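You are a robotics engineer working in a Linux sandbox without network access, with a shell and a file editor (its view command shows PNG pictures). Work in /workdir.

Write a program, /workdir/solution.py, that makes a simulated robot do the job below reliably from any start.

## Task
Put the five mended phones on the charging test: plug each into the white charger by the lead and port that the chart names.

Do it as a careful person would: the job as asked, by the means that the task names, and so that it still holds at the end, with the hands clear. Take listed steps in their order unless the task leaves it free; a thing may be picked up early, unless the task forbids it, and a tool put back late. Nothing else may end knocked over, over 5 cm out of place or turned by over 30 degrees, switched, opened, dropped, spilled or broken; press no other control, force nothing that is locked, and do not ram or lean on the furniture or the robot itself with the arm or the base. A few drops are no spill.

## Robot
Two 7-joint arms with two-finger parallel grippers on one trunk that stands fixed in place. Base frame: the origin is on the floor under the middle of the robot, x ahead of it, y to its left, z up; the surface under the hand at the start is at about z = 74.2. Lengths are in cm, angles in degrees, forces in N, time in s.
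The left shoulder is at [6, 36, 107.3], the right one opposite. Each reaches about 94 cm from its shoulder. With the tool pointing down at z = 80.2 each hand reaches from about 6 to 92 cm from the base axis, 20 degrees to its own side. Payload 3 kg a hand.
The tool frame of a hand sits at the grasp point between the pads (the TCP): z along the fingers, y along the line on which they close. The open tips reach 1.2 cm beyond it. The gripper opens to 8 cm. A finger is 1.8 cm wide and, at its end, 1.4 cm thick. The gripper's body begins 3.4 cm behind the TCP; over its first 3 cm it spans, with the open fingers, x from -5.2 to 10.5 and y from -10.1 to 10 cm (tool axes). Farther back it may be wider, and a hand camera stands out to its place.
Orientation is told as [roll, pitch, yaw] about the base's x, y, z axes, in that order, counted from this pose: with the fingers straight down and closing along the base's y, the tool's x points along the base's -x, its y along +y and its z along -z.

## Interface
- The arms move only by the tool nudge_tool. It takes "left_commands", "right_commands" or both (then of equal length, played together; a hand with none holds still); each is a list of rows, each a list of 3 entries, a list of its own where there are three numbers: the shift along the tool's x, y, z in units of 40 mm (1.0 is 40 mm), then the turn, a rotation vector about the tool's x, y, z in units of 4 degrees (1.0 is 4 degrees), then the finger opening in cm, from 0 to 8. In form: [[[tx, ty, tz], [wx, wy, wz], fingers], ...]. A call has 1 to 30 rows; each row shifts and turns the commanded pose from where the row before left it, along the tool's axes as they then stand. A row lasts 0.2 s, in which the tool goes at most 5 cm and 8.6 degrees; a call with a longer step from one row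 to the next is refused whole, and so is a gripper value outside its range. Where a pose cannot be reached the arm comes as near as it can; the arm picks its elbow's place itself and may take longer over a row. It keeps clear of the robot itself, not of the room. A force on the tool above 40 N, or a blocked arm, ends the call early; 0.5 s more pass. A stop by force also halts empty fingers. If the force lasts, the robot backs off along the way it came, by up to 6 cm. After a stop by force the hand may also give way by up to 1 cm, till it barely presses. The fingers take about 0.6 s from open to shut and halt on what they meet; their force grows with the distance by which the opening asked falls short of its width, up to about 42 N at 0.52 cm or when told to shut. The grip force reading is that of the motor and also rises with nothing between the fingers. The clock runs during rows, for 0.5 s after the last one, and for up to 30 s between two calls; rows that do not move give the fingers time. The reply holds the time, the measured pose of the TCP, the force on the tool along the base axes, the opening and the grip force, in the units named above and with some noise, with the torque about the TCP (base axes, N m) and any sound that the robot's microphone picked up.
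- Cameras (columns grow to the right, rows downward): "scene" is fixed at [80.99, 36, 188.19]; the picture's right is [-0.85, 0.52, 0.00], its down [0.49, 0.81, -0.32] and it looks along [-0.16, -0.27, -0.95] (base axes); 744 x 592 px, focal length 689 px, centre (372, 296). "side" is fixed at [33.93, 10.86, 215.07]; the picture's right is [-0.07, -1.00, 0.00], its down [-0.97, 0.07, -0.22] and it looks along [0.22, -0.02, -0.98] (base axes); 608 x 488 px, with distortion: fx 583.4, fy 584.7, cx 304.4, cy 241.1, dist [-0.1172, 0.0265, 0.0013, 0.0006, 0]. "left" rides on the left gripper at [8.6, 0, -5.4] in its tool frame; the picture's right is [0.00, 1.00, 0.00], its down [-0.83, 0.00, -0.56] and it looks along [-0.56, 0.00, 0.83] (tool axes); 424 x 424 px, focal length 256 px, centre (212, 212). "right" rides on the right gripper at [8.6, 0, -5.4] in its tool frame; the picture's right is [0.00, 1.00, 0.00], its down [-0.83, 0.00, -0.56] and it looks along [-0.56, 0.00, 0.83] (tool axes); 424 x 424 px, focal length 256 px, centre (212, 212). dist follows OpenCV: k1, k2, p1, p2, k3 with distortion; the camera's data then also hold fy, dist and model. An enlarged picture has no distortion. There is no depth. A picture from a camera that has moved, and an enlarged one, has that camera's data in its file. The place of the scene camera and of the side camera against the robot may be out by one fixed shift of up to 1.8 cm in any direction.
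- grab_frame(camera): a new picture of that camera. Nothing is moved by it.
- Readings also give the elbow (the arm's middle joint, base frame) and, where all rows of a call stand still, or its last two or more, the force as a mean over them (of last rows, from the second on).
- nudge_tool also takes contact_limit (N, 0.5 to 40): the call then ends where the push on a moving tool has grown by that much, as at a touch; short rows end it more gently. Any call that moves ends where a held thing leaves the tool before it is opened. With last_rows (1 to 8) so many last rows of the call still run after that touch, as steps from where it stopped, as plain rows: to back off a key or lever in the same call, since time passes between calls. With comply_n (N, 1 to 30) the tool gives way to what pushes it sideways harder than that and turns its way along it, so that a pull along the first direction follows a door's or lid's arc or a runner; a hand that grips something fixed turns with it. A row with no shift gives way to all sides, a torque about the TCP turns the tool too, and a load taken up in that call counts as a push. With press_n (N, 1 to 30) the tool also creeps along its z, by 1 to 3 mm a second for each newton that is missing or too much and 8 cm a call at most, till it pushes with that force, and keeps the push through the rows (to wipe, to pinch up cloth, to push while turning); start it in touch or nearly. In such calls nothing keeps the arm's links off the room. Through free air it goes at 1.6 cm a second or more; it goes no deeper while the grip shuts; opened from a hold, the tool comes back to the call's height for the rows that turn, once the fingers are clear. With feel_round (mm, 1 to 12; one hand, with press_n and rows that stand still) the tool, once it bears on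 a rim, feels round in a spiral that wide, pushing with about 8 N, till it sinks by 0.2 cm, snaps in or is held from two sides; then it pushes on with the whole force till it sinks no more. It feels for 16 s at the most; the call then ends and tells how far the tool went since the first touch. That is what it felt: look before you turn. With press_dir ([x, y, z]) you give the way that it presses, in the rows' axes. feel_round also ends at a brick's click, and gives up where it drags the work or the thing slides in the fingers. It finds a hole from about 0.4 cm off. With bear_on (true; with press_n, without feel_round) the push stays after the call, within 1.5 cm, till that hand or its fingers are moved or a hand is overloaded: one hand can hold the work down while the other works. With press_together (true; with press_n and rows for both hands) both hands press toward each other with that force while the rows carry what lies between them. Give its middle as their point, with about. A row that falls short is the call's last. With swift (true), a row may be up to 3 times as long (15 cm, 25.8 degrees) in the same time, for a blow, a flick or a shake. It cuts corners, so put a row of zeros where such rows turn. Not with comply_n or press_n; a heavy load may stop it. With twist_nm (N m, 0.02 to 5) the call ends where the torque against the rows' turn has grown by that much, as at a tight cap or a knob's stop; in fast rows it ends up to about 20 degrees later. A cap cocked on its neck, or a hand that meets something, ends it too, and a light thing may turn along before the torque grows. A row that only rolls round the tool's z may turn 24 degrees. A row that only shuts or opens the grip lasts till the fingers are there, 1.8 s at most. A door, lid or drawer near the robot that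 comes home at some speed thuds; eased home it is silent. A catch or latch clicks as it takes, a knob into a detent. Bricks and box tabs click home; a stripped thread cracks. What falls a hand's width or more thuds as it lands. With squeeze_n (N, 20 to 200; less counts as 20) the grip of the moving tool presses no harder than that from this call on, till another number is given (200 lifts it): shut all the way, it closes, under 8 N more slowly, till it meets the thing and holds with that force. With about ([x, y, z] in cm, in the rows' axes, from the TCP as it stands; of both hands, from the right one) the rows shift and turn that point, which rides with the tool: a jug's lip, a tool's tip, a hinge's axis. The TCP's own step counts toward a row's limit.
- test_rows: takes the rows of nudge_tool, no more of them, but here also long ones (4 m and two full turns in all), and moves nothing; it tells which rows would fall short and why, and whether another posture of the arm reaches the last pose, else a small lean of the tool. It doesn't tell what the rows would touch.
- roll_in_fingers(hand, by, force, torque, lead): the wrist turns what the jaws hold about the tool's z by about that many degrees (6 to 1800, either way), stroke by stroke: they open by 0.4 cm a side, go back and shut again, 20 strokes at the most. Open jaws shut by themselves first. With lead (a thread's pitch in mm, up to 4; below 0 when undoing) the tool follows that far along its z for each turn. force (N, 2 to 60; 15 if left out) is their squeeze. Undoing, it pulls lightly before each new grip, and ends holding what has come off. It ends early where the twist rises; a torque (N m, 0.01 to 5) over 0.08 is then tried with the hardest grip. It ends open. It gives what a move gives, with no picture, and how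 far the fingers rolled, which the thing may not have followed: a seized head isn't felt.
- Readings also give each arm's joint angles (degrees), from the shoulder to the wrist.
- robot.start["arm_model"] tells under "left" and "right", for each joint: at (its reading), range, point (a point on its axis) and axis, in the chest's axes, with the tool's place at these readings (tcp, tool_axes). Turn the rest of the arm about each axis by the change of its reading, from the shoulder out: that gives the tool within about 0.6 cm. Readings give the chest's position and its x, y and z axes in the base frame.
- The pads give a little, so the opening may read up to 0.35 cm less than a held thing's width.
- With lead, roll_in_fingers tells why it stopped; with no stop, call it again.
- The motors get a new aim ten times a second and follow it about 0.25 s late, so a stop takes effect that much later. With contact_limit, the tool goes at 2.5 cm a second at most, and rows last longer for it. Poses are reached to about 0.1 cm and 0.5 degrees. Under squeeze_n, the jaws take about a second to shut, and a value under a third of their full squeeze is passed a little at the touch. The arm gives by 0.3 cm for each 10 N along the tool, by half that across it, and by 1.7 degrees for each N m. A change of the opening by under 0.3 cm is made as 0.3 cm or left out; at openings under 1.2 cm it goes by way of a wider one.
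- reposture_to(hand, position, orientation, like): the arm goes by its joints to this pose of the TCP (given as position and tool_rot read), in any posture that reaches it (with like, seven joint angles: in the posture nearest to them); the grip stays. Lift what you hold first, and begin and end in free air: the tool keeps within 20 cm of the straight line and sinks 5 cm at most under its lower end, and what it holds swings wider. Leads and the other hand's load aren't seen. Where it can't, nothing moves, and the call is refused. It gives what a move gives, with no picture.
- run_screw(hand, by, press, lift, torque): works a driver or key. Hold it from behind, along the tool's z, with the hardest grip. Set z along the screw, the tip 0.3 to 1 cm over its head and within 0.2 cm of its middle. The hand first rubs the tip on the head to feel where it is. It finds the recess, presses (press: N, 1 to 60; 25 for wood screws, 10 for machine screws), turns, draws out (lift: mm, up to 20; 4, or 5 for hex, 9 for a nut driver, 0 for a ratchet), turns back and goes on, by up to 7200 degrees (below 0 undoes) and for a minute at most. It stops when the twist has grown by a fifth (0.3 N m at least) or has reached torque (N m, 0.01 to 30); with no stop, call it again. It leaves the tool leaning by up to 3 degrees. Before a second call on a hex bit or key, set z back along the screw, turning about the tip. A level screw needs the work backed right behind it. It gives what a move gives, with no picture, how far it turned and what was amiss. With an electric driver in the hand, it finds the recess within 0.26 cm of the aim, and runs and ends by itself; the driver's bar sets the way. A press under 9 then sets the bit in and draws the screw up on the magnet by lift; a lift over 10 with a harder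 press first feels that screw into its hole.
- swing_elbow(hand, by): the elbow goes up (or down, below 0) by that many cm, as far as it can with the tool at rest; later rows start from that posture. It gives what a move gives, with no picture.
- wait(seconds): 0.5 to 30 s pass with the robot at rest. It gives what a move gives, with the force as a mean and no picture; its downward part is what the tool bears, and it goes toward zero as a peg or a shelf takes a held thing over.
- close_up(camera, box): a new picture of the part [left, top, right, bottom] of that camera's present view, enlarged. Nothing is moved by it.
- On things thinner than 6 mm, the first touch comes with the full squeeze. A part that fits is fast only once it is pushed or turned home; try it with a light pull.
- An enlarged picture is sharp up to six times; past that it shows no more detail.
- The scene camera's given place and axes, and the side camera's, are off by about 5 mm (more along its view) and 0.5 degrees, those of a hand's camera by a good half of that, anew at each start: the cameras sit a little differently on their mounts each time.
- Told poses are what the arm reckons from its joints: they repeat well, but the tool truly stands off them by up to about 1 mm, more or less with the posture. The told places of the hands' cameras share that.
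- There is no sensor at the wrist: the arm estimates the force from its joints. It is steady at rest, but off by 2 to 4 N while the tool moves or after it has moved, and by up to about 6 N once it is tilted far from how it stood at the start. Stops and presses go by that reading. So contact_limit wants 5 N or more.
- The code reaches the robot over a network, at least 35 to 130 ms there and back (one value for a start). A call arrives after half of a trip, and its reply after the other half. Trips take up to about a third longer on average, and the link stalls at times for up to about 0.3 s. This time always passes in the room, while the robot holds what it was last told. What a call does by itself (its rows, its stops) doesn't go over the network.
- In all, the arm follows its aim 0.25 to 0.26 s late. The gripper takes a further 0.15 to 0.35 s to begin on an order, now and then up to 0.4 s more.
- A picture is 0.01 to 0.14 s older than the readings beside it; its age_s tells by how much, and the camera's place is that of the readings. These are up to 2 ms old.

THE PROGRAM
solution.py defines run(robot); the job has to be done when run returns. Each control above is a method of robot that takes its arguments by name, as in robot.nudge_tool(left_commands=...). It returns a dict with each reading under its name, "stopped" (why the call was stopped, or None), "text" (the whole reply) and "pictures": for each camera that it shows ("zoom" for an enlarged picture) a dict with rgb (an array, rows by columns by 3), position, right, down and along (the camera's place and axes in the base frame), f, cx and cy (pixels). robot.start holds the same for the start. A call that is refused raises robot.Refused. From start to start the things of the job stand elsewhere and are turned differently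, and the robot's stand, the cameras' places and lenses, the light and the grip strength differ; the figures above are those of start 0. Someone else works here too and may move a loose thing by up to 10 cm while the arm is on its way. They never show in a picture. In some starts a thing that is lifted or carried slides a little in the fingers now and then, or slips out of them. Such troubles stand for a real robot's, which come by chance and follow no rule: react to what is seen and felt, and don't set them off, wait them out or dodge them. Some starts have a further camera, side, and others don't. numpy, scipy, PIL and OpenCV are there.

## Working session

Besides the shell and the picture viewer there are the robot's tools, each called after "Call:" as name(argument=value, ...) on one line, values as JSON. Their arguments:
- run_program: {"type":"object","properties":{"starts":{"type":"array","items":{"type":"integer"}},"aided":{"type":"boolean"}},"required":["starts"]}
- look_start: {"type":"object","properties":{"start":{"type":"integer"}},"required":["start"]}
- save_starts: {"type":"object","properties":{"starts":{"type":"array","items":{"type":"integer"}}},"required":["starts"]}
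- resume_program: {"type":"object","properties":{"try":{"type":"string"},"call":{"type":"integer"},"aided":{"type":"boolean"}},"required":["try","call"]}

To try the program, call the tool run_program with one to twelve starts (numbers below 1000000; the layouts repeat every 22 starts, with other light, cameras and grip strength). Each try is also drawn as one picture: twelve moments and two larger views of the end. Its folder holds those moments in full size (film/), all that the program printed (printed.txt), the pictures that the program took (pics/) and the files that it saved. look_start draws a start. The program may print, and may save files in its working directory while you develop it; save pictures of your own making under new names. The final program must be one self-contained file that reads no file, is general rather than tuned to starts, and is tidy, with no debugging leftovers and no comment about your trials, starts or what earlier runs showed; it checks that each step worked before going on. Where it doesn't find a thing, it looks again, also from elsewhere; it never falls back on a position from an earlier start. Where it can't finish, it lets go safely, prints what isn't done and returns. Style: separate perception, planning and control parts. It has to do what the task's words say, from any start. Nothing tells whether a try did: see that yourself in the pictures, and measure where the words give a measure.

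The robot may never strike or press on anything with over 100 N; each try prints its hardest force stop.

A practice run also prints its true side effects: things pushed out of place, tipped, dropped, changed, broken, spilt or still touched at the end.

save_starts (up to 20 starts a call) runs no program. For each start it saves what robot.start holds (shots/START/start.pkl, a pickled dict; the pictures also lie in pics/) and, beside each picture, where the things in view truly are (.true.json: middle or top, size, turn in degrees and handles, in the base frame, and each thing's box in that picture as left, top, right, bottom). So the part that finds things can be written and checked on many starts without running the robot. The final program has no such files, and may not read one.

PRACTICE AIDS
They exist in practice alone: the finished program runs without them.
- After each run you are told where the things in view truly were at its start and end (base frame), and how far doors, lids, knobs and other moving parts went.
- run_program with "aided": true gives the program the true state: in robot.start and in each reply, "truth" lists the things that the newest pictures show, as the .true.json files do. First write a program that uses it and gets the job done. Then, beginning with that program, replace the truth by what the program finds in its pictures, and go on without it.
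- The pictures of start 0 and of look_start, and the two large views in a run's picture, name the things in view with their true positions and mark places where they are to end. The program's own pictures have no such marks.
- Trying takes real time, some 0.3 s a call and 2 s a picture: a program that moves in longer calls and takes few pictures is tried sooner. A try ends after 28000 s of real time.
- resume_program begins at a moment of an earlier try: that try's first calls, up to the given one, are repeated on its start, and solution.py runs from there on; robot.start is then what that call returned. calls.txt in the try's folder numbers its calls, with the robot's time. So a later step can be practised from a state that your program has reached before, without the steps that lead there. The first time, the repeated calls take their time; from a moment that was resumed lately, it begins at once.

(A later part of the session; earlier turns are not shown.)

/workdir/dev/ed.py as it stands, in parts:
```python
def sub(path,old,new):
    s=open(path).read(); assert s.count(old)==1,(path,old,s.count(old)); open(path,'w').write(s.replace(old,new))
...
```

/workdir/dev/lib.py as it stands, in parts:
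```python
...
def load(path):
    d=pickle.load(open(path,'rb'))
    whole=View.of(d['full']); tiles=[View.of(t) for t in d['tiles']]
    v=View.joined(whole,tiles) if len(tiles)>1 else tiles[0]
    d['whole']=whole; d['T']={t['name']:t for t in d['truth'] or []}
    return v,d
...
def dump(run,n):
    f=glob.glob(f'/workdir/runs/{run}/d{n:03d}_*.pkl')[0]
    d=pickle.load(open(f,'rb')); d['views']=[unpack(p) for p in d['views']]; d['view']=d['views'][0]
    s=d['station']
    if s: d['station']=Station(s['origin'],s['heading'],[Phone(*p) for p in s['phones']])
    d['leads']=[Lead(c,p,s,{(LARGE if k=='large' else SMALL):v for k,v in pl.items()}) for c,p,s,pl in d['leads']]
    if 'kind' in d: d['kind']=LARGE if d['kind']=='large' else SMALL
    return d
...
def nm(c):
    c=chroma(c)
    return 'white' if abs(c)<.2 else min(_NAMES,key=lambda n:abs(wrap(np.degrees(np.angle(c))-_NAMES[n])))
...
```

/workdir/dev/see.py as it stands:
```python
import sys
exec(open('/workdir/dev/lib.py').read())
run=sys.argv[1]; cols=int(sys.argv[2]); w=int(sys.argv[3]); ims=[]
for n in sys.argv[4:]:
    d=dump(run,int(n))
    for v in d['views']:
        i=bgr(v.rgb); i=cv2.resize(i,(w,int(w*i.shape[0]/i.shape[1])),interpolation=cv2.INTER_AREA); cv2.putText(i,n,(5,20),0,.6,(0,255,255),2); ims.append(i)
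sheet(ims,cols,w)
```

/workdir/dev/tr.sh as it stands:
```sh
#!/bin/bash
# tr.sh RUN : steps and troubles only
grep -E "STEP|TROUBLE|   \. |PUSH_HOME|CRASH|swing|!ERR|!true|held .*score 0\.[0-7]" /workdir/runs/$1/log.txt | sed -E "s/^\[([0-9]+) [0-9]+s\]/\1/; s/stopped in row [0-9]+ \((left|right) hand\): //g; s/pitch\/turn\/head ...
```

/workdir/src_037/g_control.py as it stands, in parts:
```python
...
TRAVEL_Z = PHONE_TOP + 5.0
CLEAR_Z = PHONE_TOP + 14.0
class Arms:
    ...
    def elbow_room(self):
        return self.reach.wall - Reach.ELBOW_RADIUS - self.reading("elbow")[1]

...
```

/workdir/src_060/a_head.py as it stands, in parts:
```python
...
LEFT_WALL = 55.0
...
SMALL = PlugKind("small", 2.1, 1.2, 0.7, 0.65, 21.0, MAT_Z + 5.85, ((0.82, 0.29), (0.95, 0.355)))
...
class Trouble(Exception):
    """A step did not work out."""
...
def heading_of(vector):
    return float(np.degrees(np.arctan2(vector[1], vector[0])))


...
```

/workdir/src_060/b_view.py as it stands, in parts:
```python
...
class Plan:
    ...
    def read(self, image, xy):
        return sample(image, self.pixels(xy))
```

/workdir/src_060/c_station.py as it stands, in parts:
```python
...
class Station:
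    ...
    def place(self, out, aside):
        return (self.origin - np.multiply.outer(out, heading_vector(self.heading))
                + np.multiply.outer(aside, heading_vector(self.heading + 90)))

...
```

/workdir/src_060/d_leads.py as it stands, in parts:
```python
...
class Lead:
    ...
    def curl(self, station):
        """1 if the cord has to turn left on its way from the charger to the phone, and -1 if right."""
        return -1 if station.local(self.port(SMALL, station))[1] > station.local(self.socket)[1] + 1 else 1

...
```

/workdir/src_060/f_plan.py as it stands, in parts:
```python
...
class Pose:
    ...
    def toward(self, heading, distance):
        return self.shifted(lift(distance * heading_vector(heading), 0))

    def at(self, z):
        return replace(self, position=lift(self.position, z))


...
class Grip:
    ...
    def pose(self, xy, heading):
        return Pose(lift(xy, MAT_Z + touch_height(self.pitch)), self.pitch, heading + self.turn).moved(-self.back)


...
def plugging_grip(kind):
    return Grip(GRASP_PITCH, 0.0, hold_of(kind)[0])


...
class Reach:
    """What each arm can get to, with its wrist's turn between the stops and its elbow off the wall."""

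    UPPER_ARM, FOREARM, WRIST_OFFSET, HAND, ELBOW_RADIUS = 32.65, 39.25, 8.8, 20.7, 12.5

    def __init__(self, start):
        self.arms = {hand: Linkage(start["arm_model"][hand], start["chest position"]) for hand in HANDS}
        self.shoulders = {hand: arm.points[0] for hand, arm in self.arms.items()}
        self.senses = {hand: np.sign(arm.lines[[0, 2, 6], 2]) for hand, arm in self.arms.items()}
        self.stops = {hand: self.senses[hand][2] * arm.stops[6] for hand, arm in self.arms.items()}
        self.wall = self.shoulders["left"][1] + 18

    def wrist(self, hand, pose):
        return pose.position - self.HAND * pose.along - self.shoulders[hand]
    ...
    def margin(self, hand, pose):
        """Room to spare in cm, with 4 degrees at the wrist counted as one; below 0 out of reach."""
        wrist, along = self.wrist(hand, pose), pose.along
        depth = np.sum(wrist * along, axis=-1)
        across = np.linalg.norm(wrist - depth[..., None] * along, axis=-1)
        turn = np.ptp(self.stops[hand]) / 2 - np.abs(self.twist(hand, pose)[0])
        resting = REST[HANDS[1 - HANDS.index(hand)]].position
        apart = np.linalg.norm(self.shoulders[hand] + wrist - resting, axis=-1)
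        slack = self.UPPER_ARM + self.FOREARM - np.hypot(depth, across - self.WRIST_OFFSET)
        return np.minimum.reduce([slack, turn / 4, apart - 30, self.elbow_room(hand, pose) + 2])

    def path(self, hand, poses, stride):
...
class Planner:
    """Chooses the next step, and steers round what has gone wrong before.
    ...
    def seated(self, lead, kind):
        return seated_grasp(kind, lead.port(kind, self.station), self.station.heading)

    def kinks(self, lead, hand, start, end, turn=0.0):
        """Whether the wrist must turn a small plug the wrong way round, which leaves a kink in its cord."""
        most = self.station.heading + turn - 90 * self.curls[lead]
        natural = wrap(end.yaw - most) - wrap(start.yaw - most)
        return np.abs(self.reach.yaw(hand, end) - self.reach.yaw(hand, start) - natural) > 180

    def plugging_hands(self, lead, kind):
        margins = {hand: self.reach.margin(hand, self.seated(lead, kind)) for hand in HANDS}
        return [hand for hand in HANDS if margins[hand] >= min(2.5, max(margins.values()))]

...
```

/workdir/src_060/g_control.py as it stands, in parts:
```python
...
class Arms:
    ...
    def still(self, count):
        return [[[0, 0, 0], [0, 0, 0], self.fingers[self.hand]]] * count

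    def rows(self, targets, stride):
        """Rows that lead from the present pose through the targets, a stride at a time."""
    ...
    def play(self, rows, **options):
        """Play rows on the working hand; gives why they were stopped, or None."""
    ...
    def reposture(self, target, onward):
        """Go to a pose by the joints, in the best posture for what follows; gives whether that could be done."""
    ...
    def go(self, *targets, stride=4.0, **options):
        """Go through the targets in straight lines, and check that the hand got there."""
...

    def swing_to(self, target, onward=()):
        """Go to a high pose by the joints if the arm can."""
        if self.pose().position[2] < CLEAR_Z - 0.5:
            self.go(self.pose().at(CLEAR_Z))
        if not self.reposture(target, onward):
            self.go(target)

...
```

View /workdir/v/t.png

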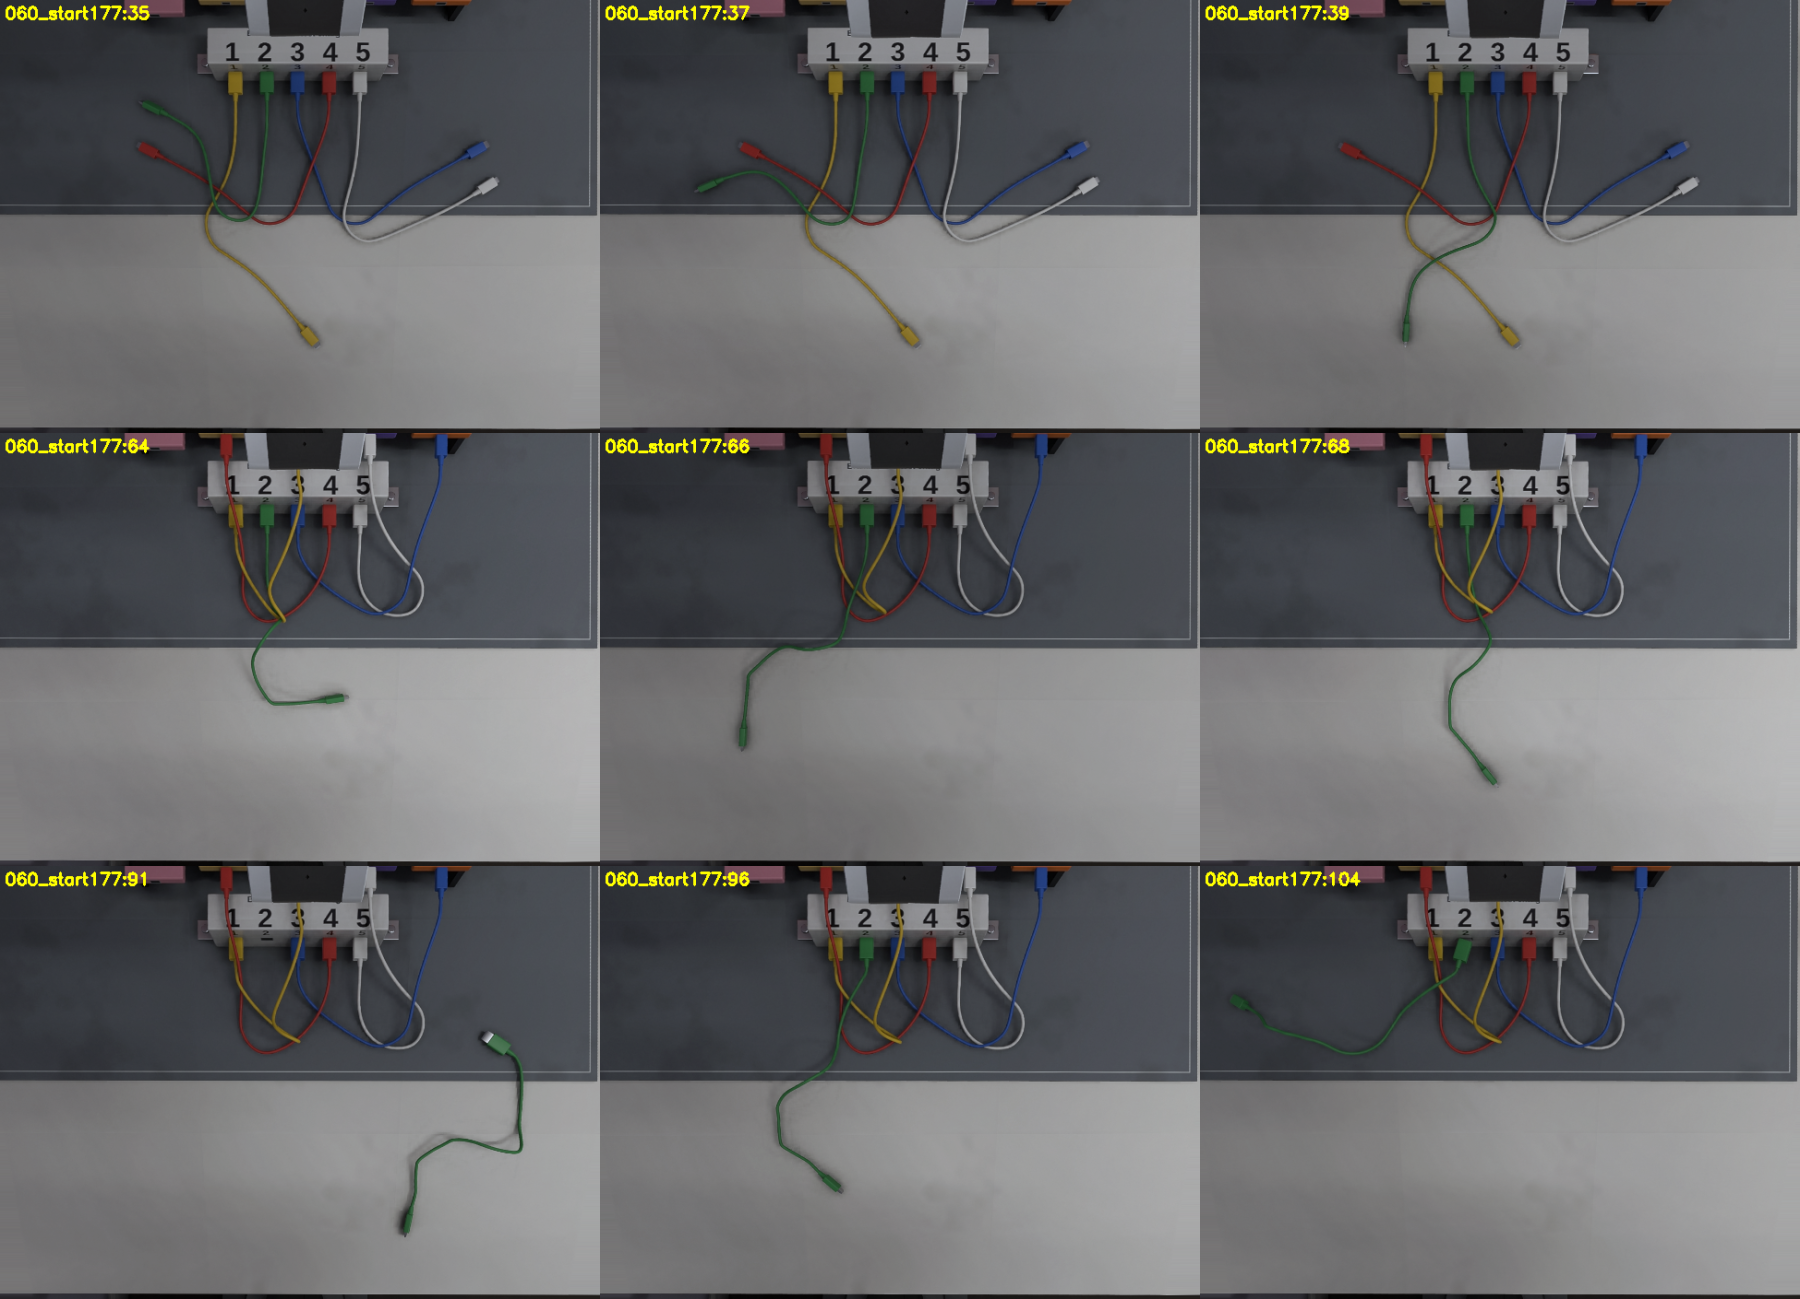

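```bash
cd /workdir; W=200 dev/tr.sh 060_start186 330; cat dev/t7.py; cat dev/lib.py
```

```text
342 STEP bSr cost 0.4 at [13.8,-21.3] pth -15 0 -63  
393 TROUBLE the port does not show
422 STEP bSl cost 13.0 cord 2 at [15.9,-17.7] pth -15 0 -64 goal ([21.3,-14.6],-86) 
451 STEP bSl cost 3 at [20.7,-18.7] pth -15 0 -83  
496 STEP wSl cost 0 at [28.9,-19.3] pth -15 0 -103  
539 STEP ySl cost 21.7 at [30.0,-2.8] pth -15 0 -103  
577 STEP rSr cost 34.7 at [14.4,11.7] pth -15 0 62 goal ([30.3,10.4],120) 
605 STEP gSr cost 23.4 at [16.6,13.3] pth 0 0 81 goal ([22.5,20],90) 
631 STEP rSr cost 31.2 at [30.1,11.1] pth -15 0 171  
669 STEP gSr cost 3 at [21.9,16.5] pth -15 0 116  
676    . r {cl: 8.0} [49.2,14.8,82.2] [0.2,-15.3,117] F [-0.4,-0.5,-0.8] 0 [the held thing left the tool; ]
676 TROUBLE the held thing left the tool; 
693 STEP gSr cost 6 at [20.6,16.6] pth -15 0 111  
exec(open('/workdir/dev/lib.py').read())
import re
# re-plan all scenes in which an L was shifted
start=pickle.load(open(sorted(glob.glob('/workdir/shots/*/start.pkl'))[0],'rb')); reach=Reach(start); ims=[]
for f in sorted(glob.glob(f'/workdir/runs/{sys.argv[1]}/log.txt')):
    run=f.split('/')[-2]; seen=set()
    for l in open(f):
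        m=re.search(r'SCENE d(\d+)',l)
        if m: n=int(m[1])
        m=re.search(r'STEP (\w+) large (\w)\w+ cost (\S+) cord (\S+) at .* goal \(',l)
        if not m or m[1] in seen: continue
        seen.add(m[1]); d=dump(run,n); view,station,leads=d['view'],d['station'],d['leads']; sc=Scene(view,station,leads)
        t=time.time(); pl=Planner(reach); reach.wall=station.place(0.,LEFT_WALL)[1]; s=pl.choose(sc,station,leads,LARGE,d['hand'])
        print(run,n,m.groups(),'->',nm(s.lead.colour),s.hand[0],round(s.cost,1),'cord',s.by_cord,'LOW'*s.low,'IN'*(not s.goal),f'{time.time()-t:.1f}s')
        c=station.place(np.array([44,44,-4,-4]),np.array([-36,36,-36,36])); plan=Plan(view,MAT_Z+.5,c.min(axis=0),c.max(axis=0),7); im=bgr(plan.rgb,False)
        P=lambda xy:tuple(map(int,plan.pixels(xy)))
        cv2.circle(im,P(s.xy),7,(0,128,255),2)
        if s.goal: cv2.arrowedLine(im,P(s.goal.position),P(s.goal.position[:2]+(3+s.by_cord+2*bool(s.by_cord))*heading_vector(s.goal.yaw-s.grip.turn)),(0,128,255),2)
        if s.way:
            pts=[q.position for q in s.way[2:]]+[s.goal.position if s.goal else s.lead.socket-(3,0,0)]
            for u,v in zip(pts,pts[1:]): cv2.arrowedLine(im,P(u),P(v),(255,255,0),1,tipLength=.1)
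        im=np.ascontiguousarray(im[::-1,::-1]); cv2.putText(im,f'{run[9:]}:{n}',(5,20),0,.6,(0,255,255),2); ims.append(im)
sheet(ims,4,480)
import glob,pickle,sys,time
exec(''.join(open(f).read() for f in sorted(glob.glob('/workdir/'+__import__('os').environ.get('SRC','src')+'/[a-z]_*.py'))))
def load(path):
    d=pickle.load(open(path,'rb'))
    whole=View.of(d['full']); tiles=[View.of(t) for t in d['tiles']]
    v=View.joined(whole,tiles) if len(tiles)>1 else tiles[0]
    d['whole']=whole; d['T']={t['name']:t for t in d['truth'] or []}
    return v,d
S17=[23,25,27,30,34,39,41,42]
def bgr(rgb,flip=True):
    a=np.clip(rgb*255,0,255).astype(np.uint8)
    if a.ndim==2: a=np.dstack([a]*3)
    a=a[...,::-1]
    return np.ascontiguousarray(a[::-1,::-1] if flip else a)
def sheet(ims,cols,w,path='/workdir/v/t.png'):
    ims=[cv2.resize(i,(w,int(w*i.shape[0]/i.shape[1])),interpolation=cv2.INTER_AREA) for i in ims]
    h=max(i.shape[0] for i in ims); ims=[np.pad(i,((0,h-i.shape[0]),(0,0),(0,0))) for i in ims]
    ims+=[ims[0]*0]*(-len(ims)%cols)
    cv2.imwrite(path,np.vstack([np.hstack(ims[i:i+cols]) for i in range(0,len(ims),cols)]))
def unpack(p):
    rgb=cv2.imdecode(p['png'],cv2.IMREAD_COLOR).astype(np.float32)/255*p['k']
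    return View(rgb,p['position'],p['axes'],p['focal'],p['centre'])
def dump(run,n):
    f=glob.glob(f'/workdir/runs/{run}/d{n:03d}_*.pkl')[0]
    d=pickle.load(open(f,'rb')); d['views']=[unpack(p) for p in d['views']]; d['view']=d['views'][0]
    s=d['station']
    if s: d['station']=Station(s['origin'],s['heading'],[Phone(*p) for p in s['phones']])
    d['leads']=[Lead(c,p,s,{(LARGE if k=='large' else SMALL):v for k,v in pl.items()}) for c,p,s,pl in d['leads']]
    if 'kind' in d: d['kind']=LARGE if d['kind']=='large' else SMALL
    return d
_NAMES={'green':131,'red':1,'yellow':49,'blue':-137}
def nm(c):
    c=chroma(c)
    return 'white' if abs(c)<.2 else min(_NAMES,key=lambda n:abs(wrap(np.degrees(np.angle(c))-_NAMES[n])))
def scene_of_old(run,n):
    import os
    f=f'/workdir/runs/{run}/c{n:03d}.pkl'
    if not os.path.exists(f):
        d=dump(run,n); sc=Scene(d['view'],d['station'],d['leads'])
        ix={l:i for i,l in enumerate(d['leads'])}
        K=lambda D:{(ix[l],k.name):v for (l,k),v in D.items()}
        pickle.dump(({k:(p.xy,p.heading,p.score,p.on_edge) for k,p in K(sc.plugs).items()},K(sc.cords),K(sc.hidden),{ix[l]:v for l,v in sc.clutter.items()}),open(f,'wb'))
    d=pickle.load(open(glob.glob(f'/workdir/runs/{run}/d{n:03d}_*.pkl')[0],'rb')); s=d['station']
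    d['station']=Station(s['origin'],s['heading'],[Phone(*p) for p in s['phones']])
    L=d['leads']=[Lead(c,p,s,{(LARGE if k=='large' else SMALL):v for k,v in pl.items()}) for c,p,s,pl in d['leads']]
    a,b,c,e=pickle.load(open(f,'rb')); kk={'large':LARGE,'small':SMALL}; sc=Scene.__new__(Scene)
    U=lambda D:{(L[i],kk[k]):v for (i,k),v in D.items()}
    sc.plugs={k:Plug(k[1],*v) for k,v in U(a).items()}; sc.cords=U(b); sc.hidden=U(c); sc.clutter={L[i]:v for i,v in e.items()}
    return sc,d
def scenes(pattern):
    return [(f.split('/')[-2],int(f.split('/')[-1][1:4])) for f in sorted(glob.glob(f'/workdir/runs/{pattern}/d*_scene.pkl'))]
```

```bash
cd /workdir; sed -n '/^\[342 /,/^\[422 /p' runs/060_start186/log.txt | cut -c1-220; sed -n '/^\[451 /,/^\[496 /p' runs/060_start186/log.txt | cut -c1-220 | head -12
```

```text
[342 674s]   gap d038 white large (0.14, 0.97) true [65.45, -8.2, 76.4] port [65.51, -8.32, 76.24]
[342 674s] STEP blue small right cost 0.4 cord 0.0 at [13.83, -21.31] pitch/turn/head -15.0 0.0 -63 goal None way []
[347 683s]   aim d039 err [-0.0, 0.19] 2 z 74.5 tilt 90
[351 691s]   grip 1.08 40.9
[359 712s]   port d040 [71.2, -16.34, 79.9] moved [0.5, 0.16, -0.15] score 0.95
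[360 712s]   held d041 [-0.04, 0.04] up 2.0 roll -4.0 score 0.97 true [0.14, 0.05] up 4
[362 714s]   port d042 [71.2, -16.32, 79.92] sight [-0.0, 0.02, 0.02] score 0.97
[374 738s]   seat False off [-1.06, 0.04, -0.03] pushes 1.83 1.81 1.81 1.79
[381 750s]   port d043 [71.85, -16.35, 80.45] moved [1.15, 0.14, 0.4] score 0.52
[387 760s]   port d044 [71.65, -16.36, 80.48] moved [0.95, 0.13, 0.43] score 0.56
[393 769s]   port d045 [72.6, -16.38, 80.27] moved [1.9, 0.12, 0.22] score 0.46
[393 769s] TROUBLE the port does not show
[422 803s] SCENE d046 gS(22,21,84|0.99) rS(20,19,73|0.99) yS(30,-3,-104|0.98) wS(29,-20,-102|0.78) bS(14,-21,-63|0.98) cpu5.9
[451 851s] SCENE d048 gS(22,21,85|0.99) rS(20,19,73|0.99) yS(30,-3,-104|0.98) wS(29,-19,-103|0.83) bS(21,-19,-83|0.98) cpu5.3
[451 851s] STEP blue small left cost 3.0 cord 0.0 at [20.77, -18.73] pitch/turn/head -15.0 0.0 -83 goal None way []
[453 862s]   aim d049 err [0.06, 0.1] -2 z 74.6 tilt 87
[457 870s]   grip 1.08 40.9
[465 890s]   port d050 [67.92, -16.26, 80.06] moved [0.25, 0.27, 0.01] score 0.96
[467 891s]   port d051 [67.92, -16.26, 80.06] moved [0.25, 0.27, 0.01] score 0.96
[468 891s]   held d052 [0.08, 0.08] up -2.0 roll 0.0 score 0.98 true [0.1, 0.01] up -2
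[470 893s]   port d053 [67.92, -16.29, 80.05] sight [0.0, -0.03, -0.01] score 0.96
[473 902s]   seat True off [1.1, 0.04, 0.19] pushes 0.10~
[474 902s]   held d054 [0.03, 0.1] up -2.0 roll 2.0 score 0.97 true [0.07, 0.11] up 0
[480 921s]   home 0.01~ 1.13s 1.19s 1.50s [69.48, -16.33, 81.09]
[496 932s] SCENE d055 gS(22,21,84|0.99) rS(20,19,73|0.99) yS(30,-3,-104|0.98) wS(29,-19,-103|0.82) cpu4.5
```

```bash
cd /workdir; OMP_NUM_THREADS=1 python dev/see.py 060_start186 5 330 40 41 42 43 44 45; sed -n 360,382p runs/060_start186/calls.txt | tr '\n' ';'
```

```text
360 711.9 s close_up;361 714.3 s nudge_tool;362 714.3 s close_up;363 715.7 s nudge_tool;364 719.4 s nudge_tool;365 720.5 s nudge_tool;366 721.5 s nudge_tool;367 725.3 s nudge_tool;368 726.5 s nudge_tool;369 727.4 s nudge_tool;370 731.1 s nudge_tool;371 732.2 s nudge_tool;372 733.2 s nudge_tool;373 736.9 s nudge_tool;374 738.0 s nudge_tool;375 740.6 s nudge_tool;376 744.0 s nudge_tool;377 744.1 s close_up;378 747.9 s nudge_tool;379 748.0 s close_up;380 750.2 s nudge_tool;381 750.2 s close_up;382 754.3 s nudge_tool;
```

View /workdir/v/t.png

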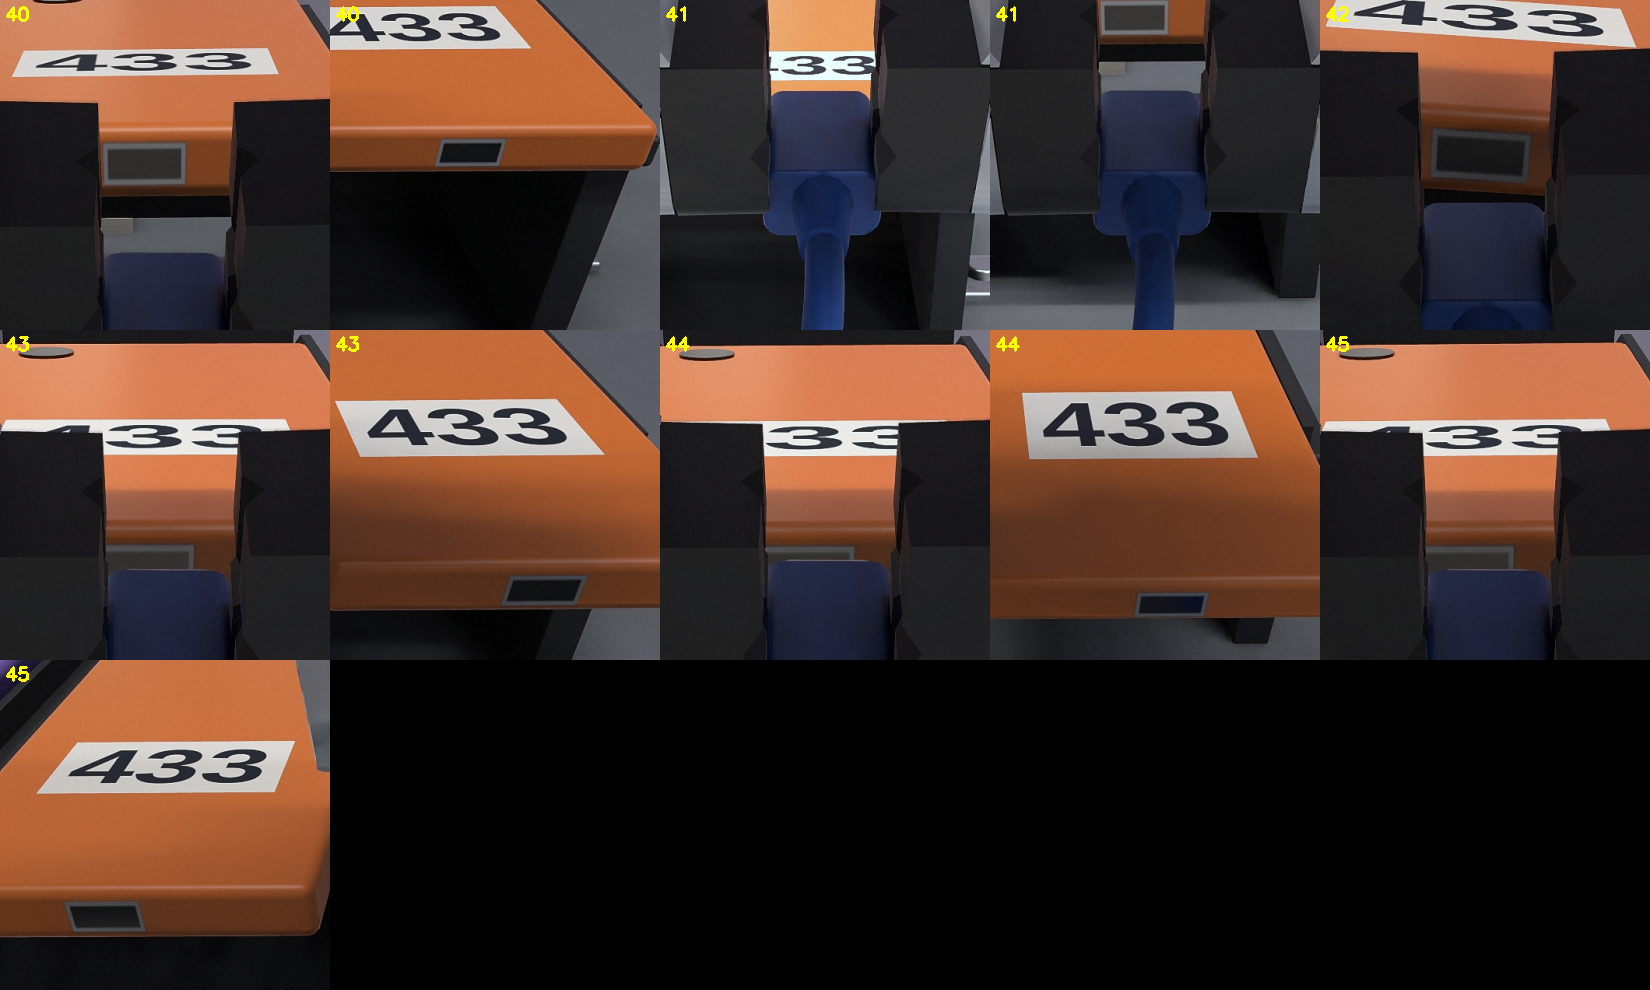

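```bash
cd /workdir; cat > dev/r6.py <<'E'
exec(open('/workdir/dev/lib.py').read())
import re
start=pickle.load(open(sorted(glob.glob('/workdir/shots/*/start.pkl'))[0],'rb')); reach=Reach(start)
tot=0
for f in sorted(glob.glob(f'/workdir/runs/{sys.argv[1]}/log.txt')):
    run=f.split('/')[-2]; d=None
    for l in open(f):
        m=re.search(r'SCENE d(\d+)',l)
        if m: n=int(m[1])
        m=re.search(r'STEP (\w+) small (\w+) cost (\S+) cord 0.0 at (\[.*?\]) pitch/turn/head -15.0 0.0 (\S+) goal None',l)
        if not m: continue
        if d is None: d=dump(run,n)
        st=d['station']; lead=[q for q in d['leads'] if nm(q.colour)==m[1]][0]; reach.wall=st.place(0.,LEFT_WALL)[1]
        pl=Planner(reach); pl.station=st; pl.curls={lead:lead.curl(st)}
        g=plugging_grip(SMALL).pose(st.place(*eval(m[4])),float(m[5])); tot+=1
        if pl.kinks(lead,m[2],g,pl.seated(lead,SMALL)): print(run,n,m.groups(),'hands',pl.plugging_hands(lead,SMALL),'curl',lead.curl(st))
print(tot)
E
OMP_NUM_THREADS=1 python dev/r6.py '0[56][089]_*'
```

```text
058_start133 39 ('green', 'left', '4.4', '[38.3, -6.96]', '-161') hands ['left'] curl -1
058_start138 53 ('blue', 'right', '4.4', '[34.45, -10.11]', '-129') hands ['right'] curl 1
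058_start140 30 ('green', 'left', '4.0', '[34.99, -13.42]', '-148') hands ['left'] curl -1
058_start147 52 ('green', 'left', '4.4', '[36.76, 11.7]', '150') hands ['left'] curl -1
058_start147 62 ('yellow', 'right', '4.0', '[35.64, -0.8]', '-136') hands ['right'] curl 1
058_start149 43 ('green', 'left', '0.0', '[32.55, -1.79]', '-129') hands ['left'] curl -1
058_start151 47 ('blue', 'right', '4.4', '[36.76, -4.9]', '-148') hands ['right'] curl 1
058_start153 50 ('blue', 'right', '4.4', '[37.32, -0.12]', '-161') hands ['right'] curl 1
059_start154 59 ('red', 'left', '4.0', '[36.73, 4.94]', '151') hands ['left'] curl -1
059_start156 56 ('red', 'left', '4.0', '[36.68, 5.45]', '166') hands ['left'] curl -1
059_start159 39 ('blue', 'right', '4.4', '[37.53, 0.59]', '-159') hands ['right'] curl 1
059_start171 56 ('blue', 'right', '35.4', '[32.74, -16.65]', '-161') hands ['right'] curl 1
059_start171 68 ('green', 'left', '0.0', '[34.71, 0.91]', '-124') hands ['left'] curl -1
059_start172 45 ('green', 'left', '0.4', '[33.56, -6.8]', '-126') hands ['left'] curl -1
060_start177 28 ('green', 'left', '4.4', '[38.27, -6.91]', '-161') hands ['left'] curl -1
060_start177 56 ('yellow', 'right', '22.0', '[36.45, -1.15]', '-139') hands ['right'] curl 1
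060_start177 66 ('green', 'left', '37.4', '[32.36, 18.63]', '179') hands ['left'] curl -1
060_start177 68 ('green', 'left', '37.4', '[37.15, 1.27]', '-141') hands ['left'] curl -1
060_start177 70 ('green', 'left', '37.4', '[32.65, -7.24]', '-108') hands ['left'] curl -1
060_start177 96 ('green', 'left', '40.4', '[34.13, 8.18]', '-130') hands ['left'] curl -1
060_start177 100 ('green', 'left', '43.4', '[35.64, 12.72]', '-149') hands ['left'] curl -1
060_start182 42 ('blue', 'right', '4.4', '[35.45, -11.1]', '-133') hands ['right'] curl 1
060_start192 34 ('green', 'left', '0.0', '[33.65, 0.31]', '-119') hands ['left'] curl -1
060_start193 47 ('blue', 'right', '6.01', '[35.15, -11.01]', '-133') hands ['right'] curl 1
060_start197 44 ('blue', 'right', '4.4', '[40.28, -1.83]', '-178') hands ['right'] curl 1
060_start215 42 ('green', 'left', '0.0', '[35.85, -1.22]', '-137') hands ['left'] curl -1
189
```

```bash
cd /workdir; cat > /tmp/e2.py <<'E'
exec(open('/workdir/dev/ed.py').read())
# inner reach
sub(F,'''    UPPER_ARM, FOREARM, WRIST_OFFSET, HAND, ELBOW_RADIUS = 32.65, 39.25, 8.8, 20.7, 12.5
''','''    UPPER_ARM, FOREARM, WRIST_OFFSET, HAND, ELBOW_RADIUS = 32.65, 39.25, 8.8, 20.7, 12.5
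    FOLDED = 23.0
''')
sub(F,'''        slack = self.UPPER_ARM + self.FOREARM - np.hypot(depth, across - self.WRIST_OFFSET)
        return np.minimum.reduce([slack, turn / 4, apart - 30, self.elbow_room(hand, pose) + 2])
''','''        stretch = np.hypot(depth, across - self.WRIST_OFFSET)
        return np.minimum.reduce([self.UPPER_ARM + self.FOREARM - stretch, stretch - self.FOLDED,
                                  turn / 4, apart - 30, self.elbow_room(hand, pose) + 2])

    def eased(self, hand, pose):
        """The pose, shifted level to where the arm is less folded, or less stretched."""
        wrist = self.wrist(hand, pose)
        return pose.toward(heading_of(wrist), 6.0 if np.linalg.norm(wrist) < 50 else -6.0)
''')
sub(G,'''        if self.pose().position[2] < CLEAR_Z - 0.5:
            self.go(self.pose().at(CLEAR_Z))
        if not self.reposture(target, onward):
''','''        if not self.rise(CLEAR_Z):
            raise Trouble("the hand cannot rise")
        if not self.reposture(target, onward):
''')
sub(G,'''    def swing_to(self, target, onward=()):
''','''    def rise(self, z):
        """Lift the hand to a height, stepping aside where the arm cannot go straight up; gives whether it got there."""
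        for tries in range(4):
            pose = self.pose()
            if pose.position[2] > z - 0.7:
                return True
            foot = self.reach.eased(self.hand, pose) if tries else pose
            self.play(self.rows([foot, foot.at(z)], 1.0 if pose.position[2] < TRAVEL_Z - 1 else 4.0) + self.still(1))
        return False

    def swing_to(self, target, onward=()):
''')
E
grep -n "meets_wall" src/g_control.py
```

```text
68:    def meets_wall(self, targets):
74:        if self.meets_wall(targets) and self.pose().position[2] > CLEAR_Z - 5:
76:        if self.meets_wall(targets):
```

```bash
cd /workdir && ls && wc -l src/* && cat /tmp/e2.py; cat dev/ed.py; cat dev/build.sh
```

```text
dev
pics
runs
shots
solution.py
src
src_020
src_024
src_025
src_033
src_037
src_040
src_041
src_046
src_052
src_058
src_059
src_060
start0
v
   140 src/a_head.py
   134 src/b_view.py
   211 src/c_station.py
   314 src/d_leads.py
   124 src/e_close.py
   661 src/f_plan.py
   615 src/g_control.py
  2199 total
exec(open('/workdir/dev/ed.py').read())
# inner reach
sub(F,'''    UPPER_ARM, FOREARM, WRIST_OFFSET, HAND, ELBOW_RADIUS = 32.65, 39.25, 8.8, 20.7, 12.5
''','''    UPPER_ARM, FOREARM, WRIST_OFFSET, HAND, ELBOW_RADIUS = 32.65, 39.25, 8.8, 20.7, 12.5
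    FOLDED = 23.0
''')
sub(F,'''        slack = self.UPPER_ARM + self.FOREARM - np.hypot(depth, across - self.WRIST_OFFSET)
        return np.minimum.reduce([slack, turn / 4, apart - 30, self.elbow_room(hand, pose) + 2])
''','''        stretch = np.hypot(depth, across - self.WRIST_OFFSET)
        return np.minimum.reduce([self.UPPER_ARM + self.FOREARM - stretch, stretch - self.FOLDED,
                                  turn / 4, apart - 30, self.elbow_room(hand, pose) + 2])

    def eased(self, hand, pose):
        """The pose, shifted level to where the arm is less folded, or less stretched."""
        wrist = self.wrist(hand, pose)
        return pose.toward(heading_of(wrist), 6.0 if np.linalg.norm(wrist) < 50 else -6.0)
''')
sub(G,'''        if self.pose().position[2] < CLEAR_Z - 0.5:
            self.go(self.pose().at(CLEAR_Z))
        if not self.reposture(target, onward):
''','''        if not self.rise(CLEAR_Z):
            raise Trouble("the hand cannot rise")
        if not self.reposture(target, onward):
''')
sub(G,'''    def swing_to(self, target, onward=()):
''','''    def rise(self, z):
        """Lift the hand to a height, stepping aside where the arm cannot go straight up; gives whether it got there."""
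        for tries in range(4):
            pose = self.pose()
            if pose.position[2] > z - 0.7:
                return True
            foot = self.reach.eased(self.hand, pose) if tries else pose
            self.play(self.rows([foot, foot.at(z)], 1.0 if pose.position[2] < TRAVEL_Z - 1 else 4.0) + self.still(1))
        return False

    def swing_to(self, target, onward=()):
''')
def sub(path,old,new):
    s=open(path).read(); assert s.count(old)==1,(path,old,s.count(old)); open(path,'w').write(s.replace(old,new))
def between(path,a,b,new):
    s=open(path).read(); assert s.count(a)==1,(a,s.count(a)); i=s.index(a); j=s.index(b,i); open(path,'w').write(s[:i]+new+s[j:])
A,B,C,D,E,F,G=['/workdir/src/'+n+'.py' for n in 'a_head b_view c_station d_leads e_close f_plan g_control'.split()]; W='/workdir/dev/wrap.py'
#!/bin/bash
# build.sh [dev]
cd /workdir; cat src/[a-z]_*.py > solution.py
[ "$1" = dev ] && cat dev/wrap.py >> solution.py
python -c "import ast;ast.parse(open('solution.py').read())" && python -m pyflakes solution.py 2>/dev/null | head; wc -l solution.py
```

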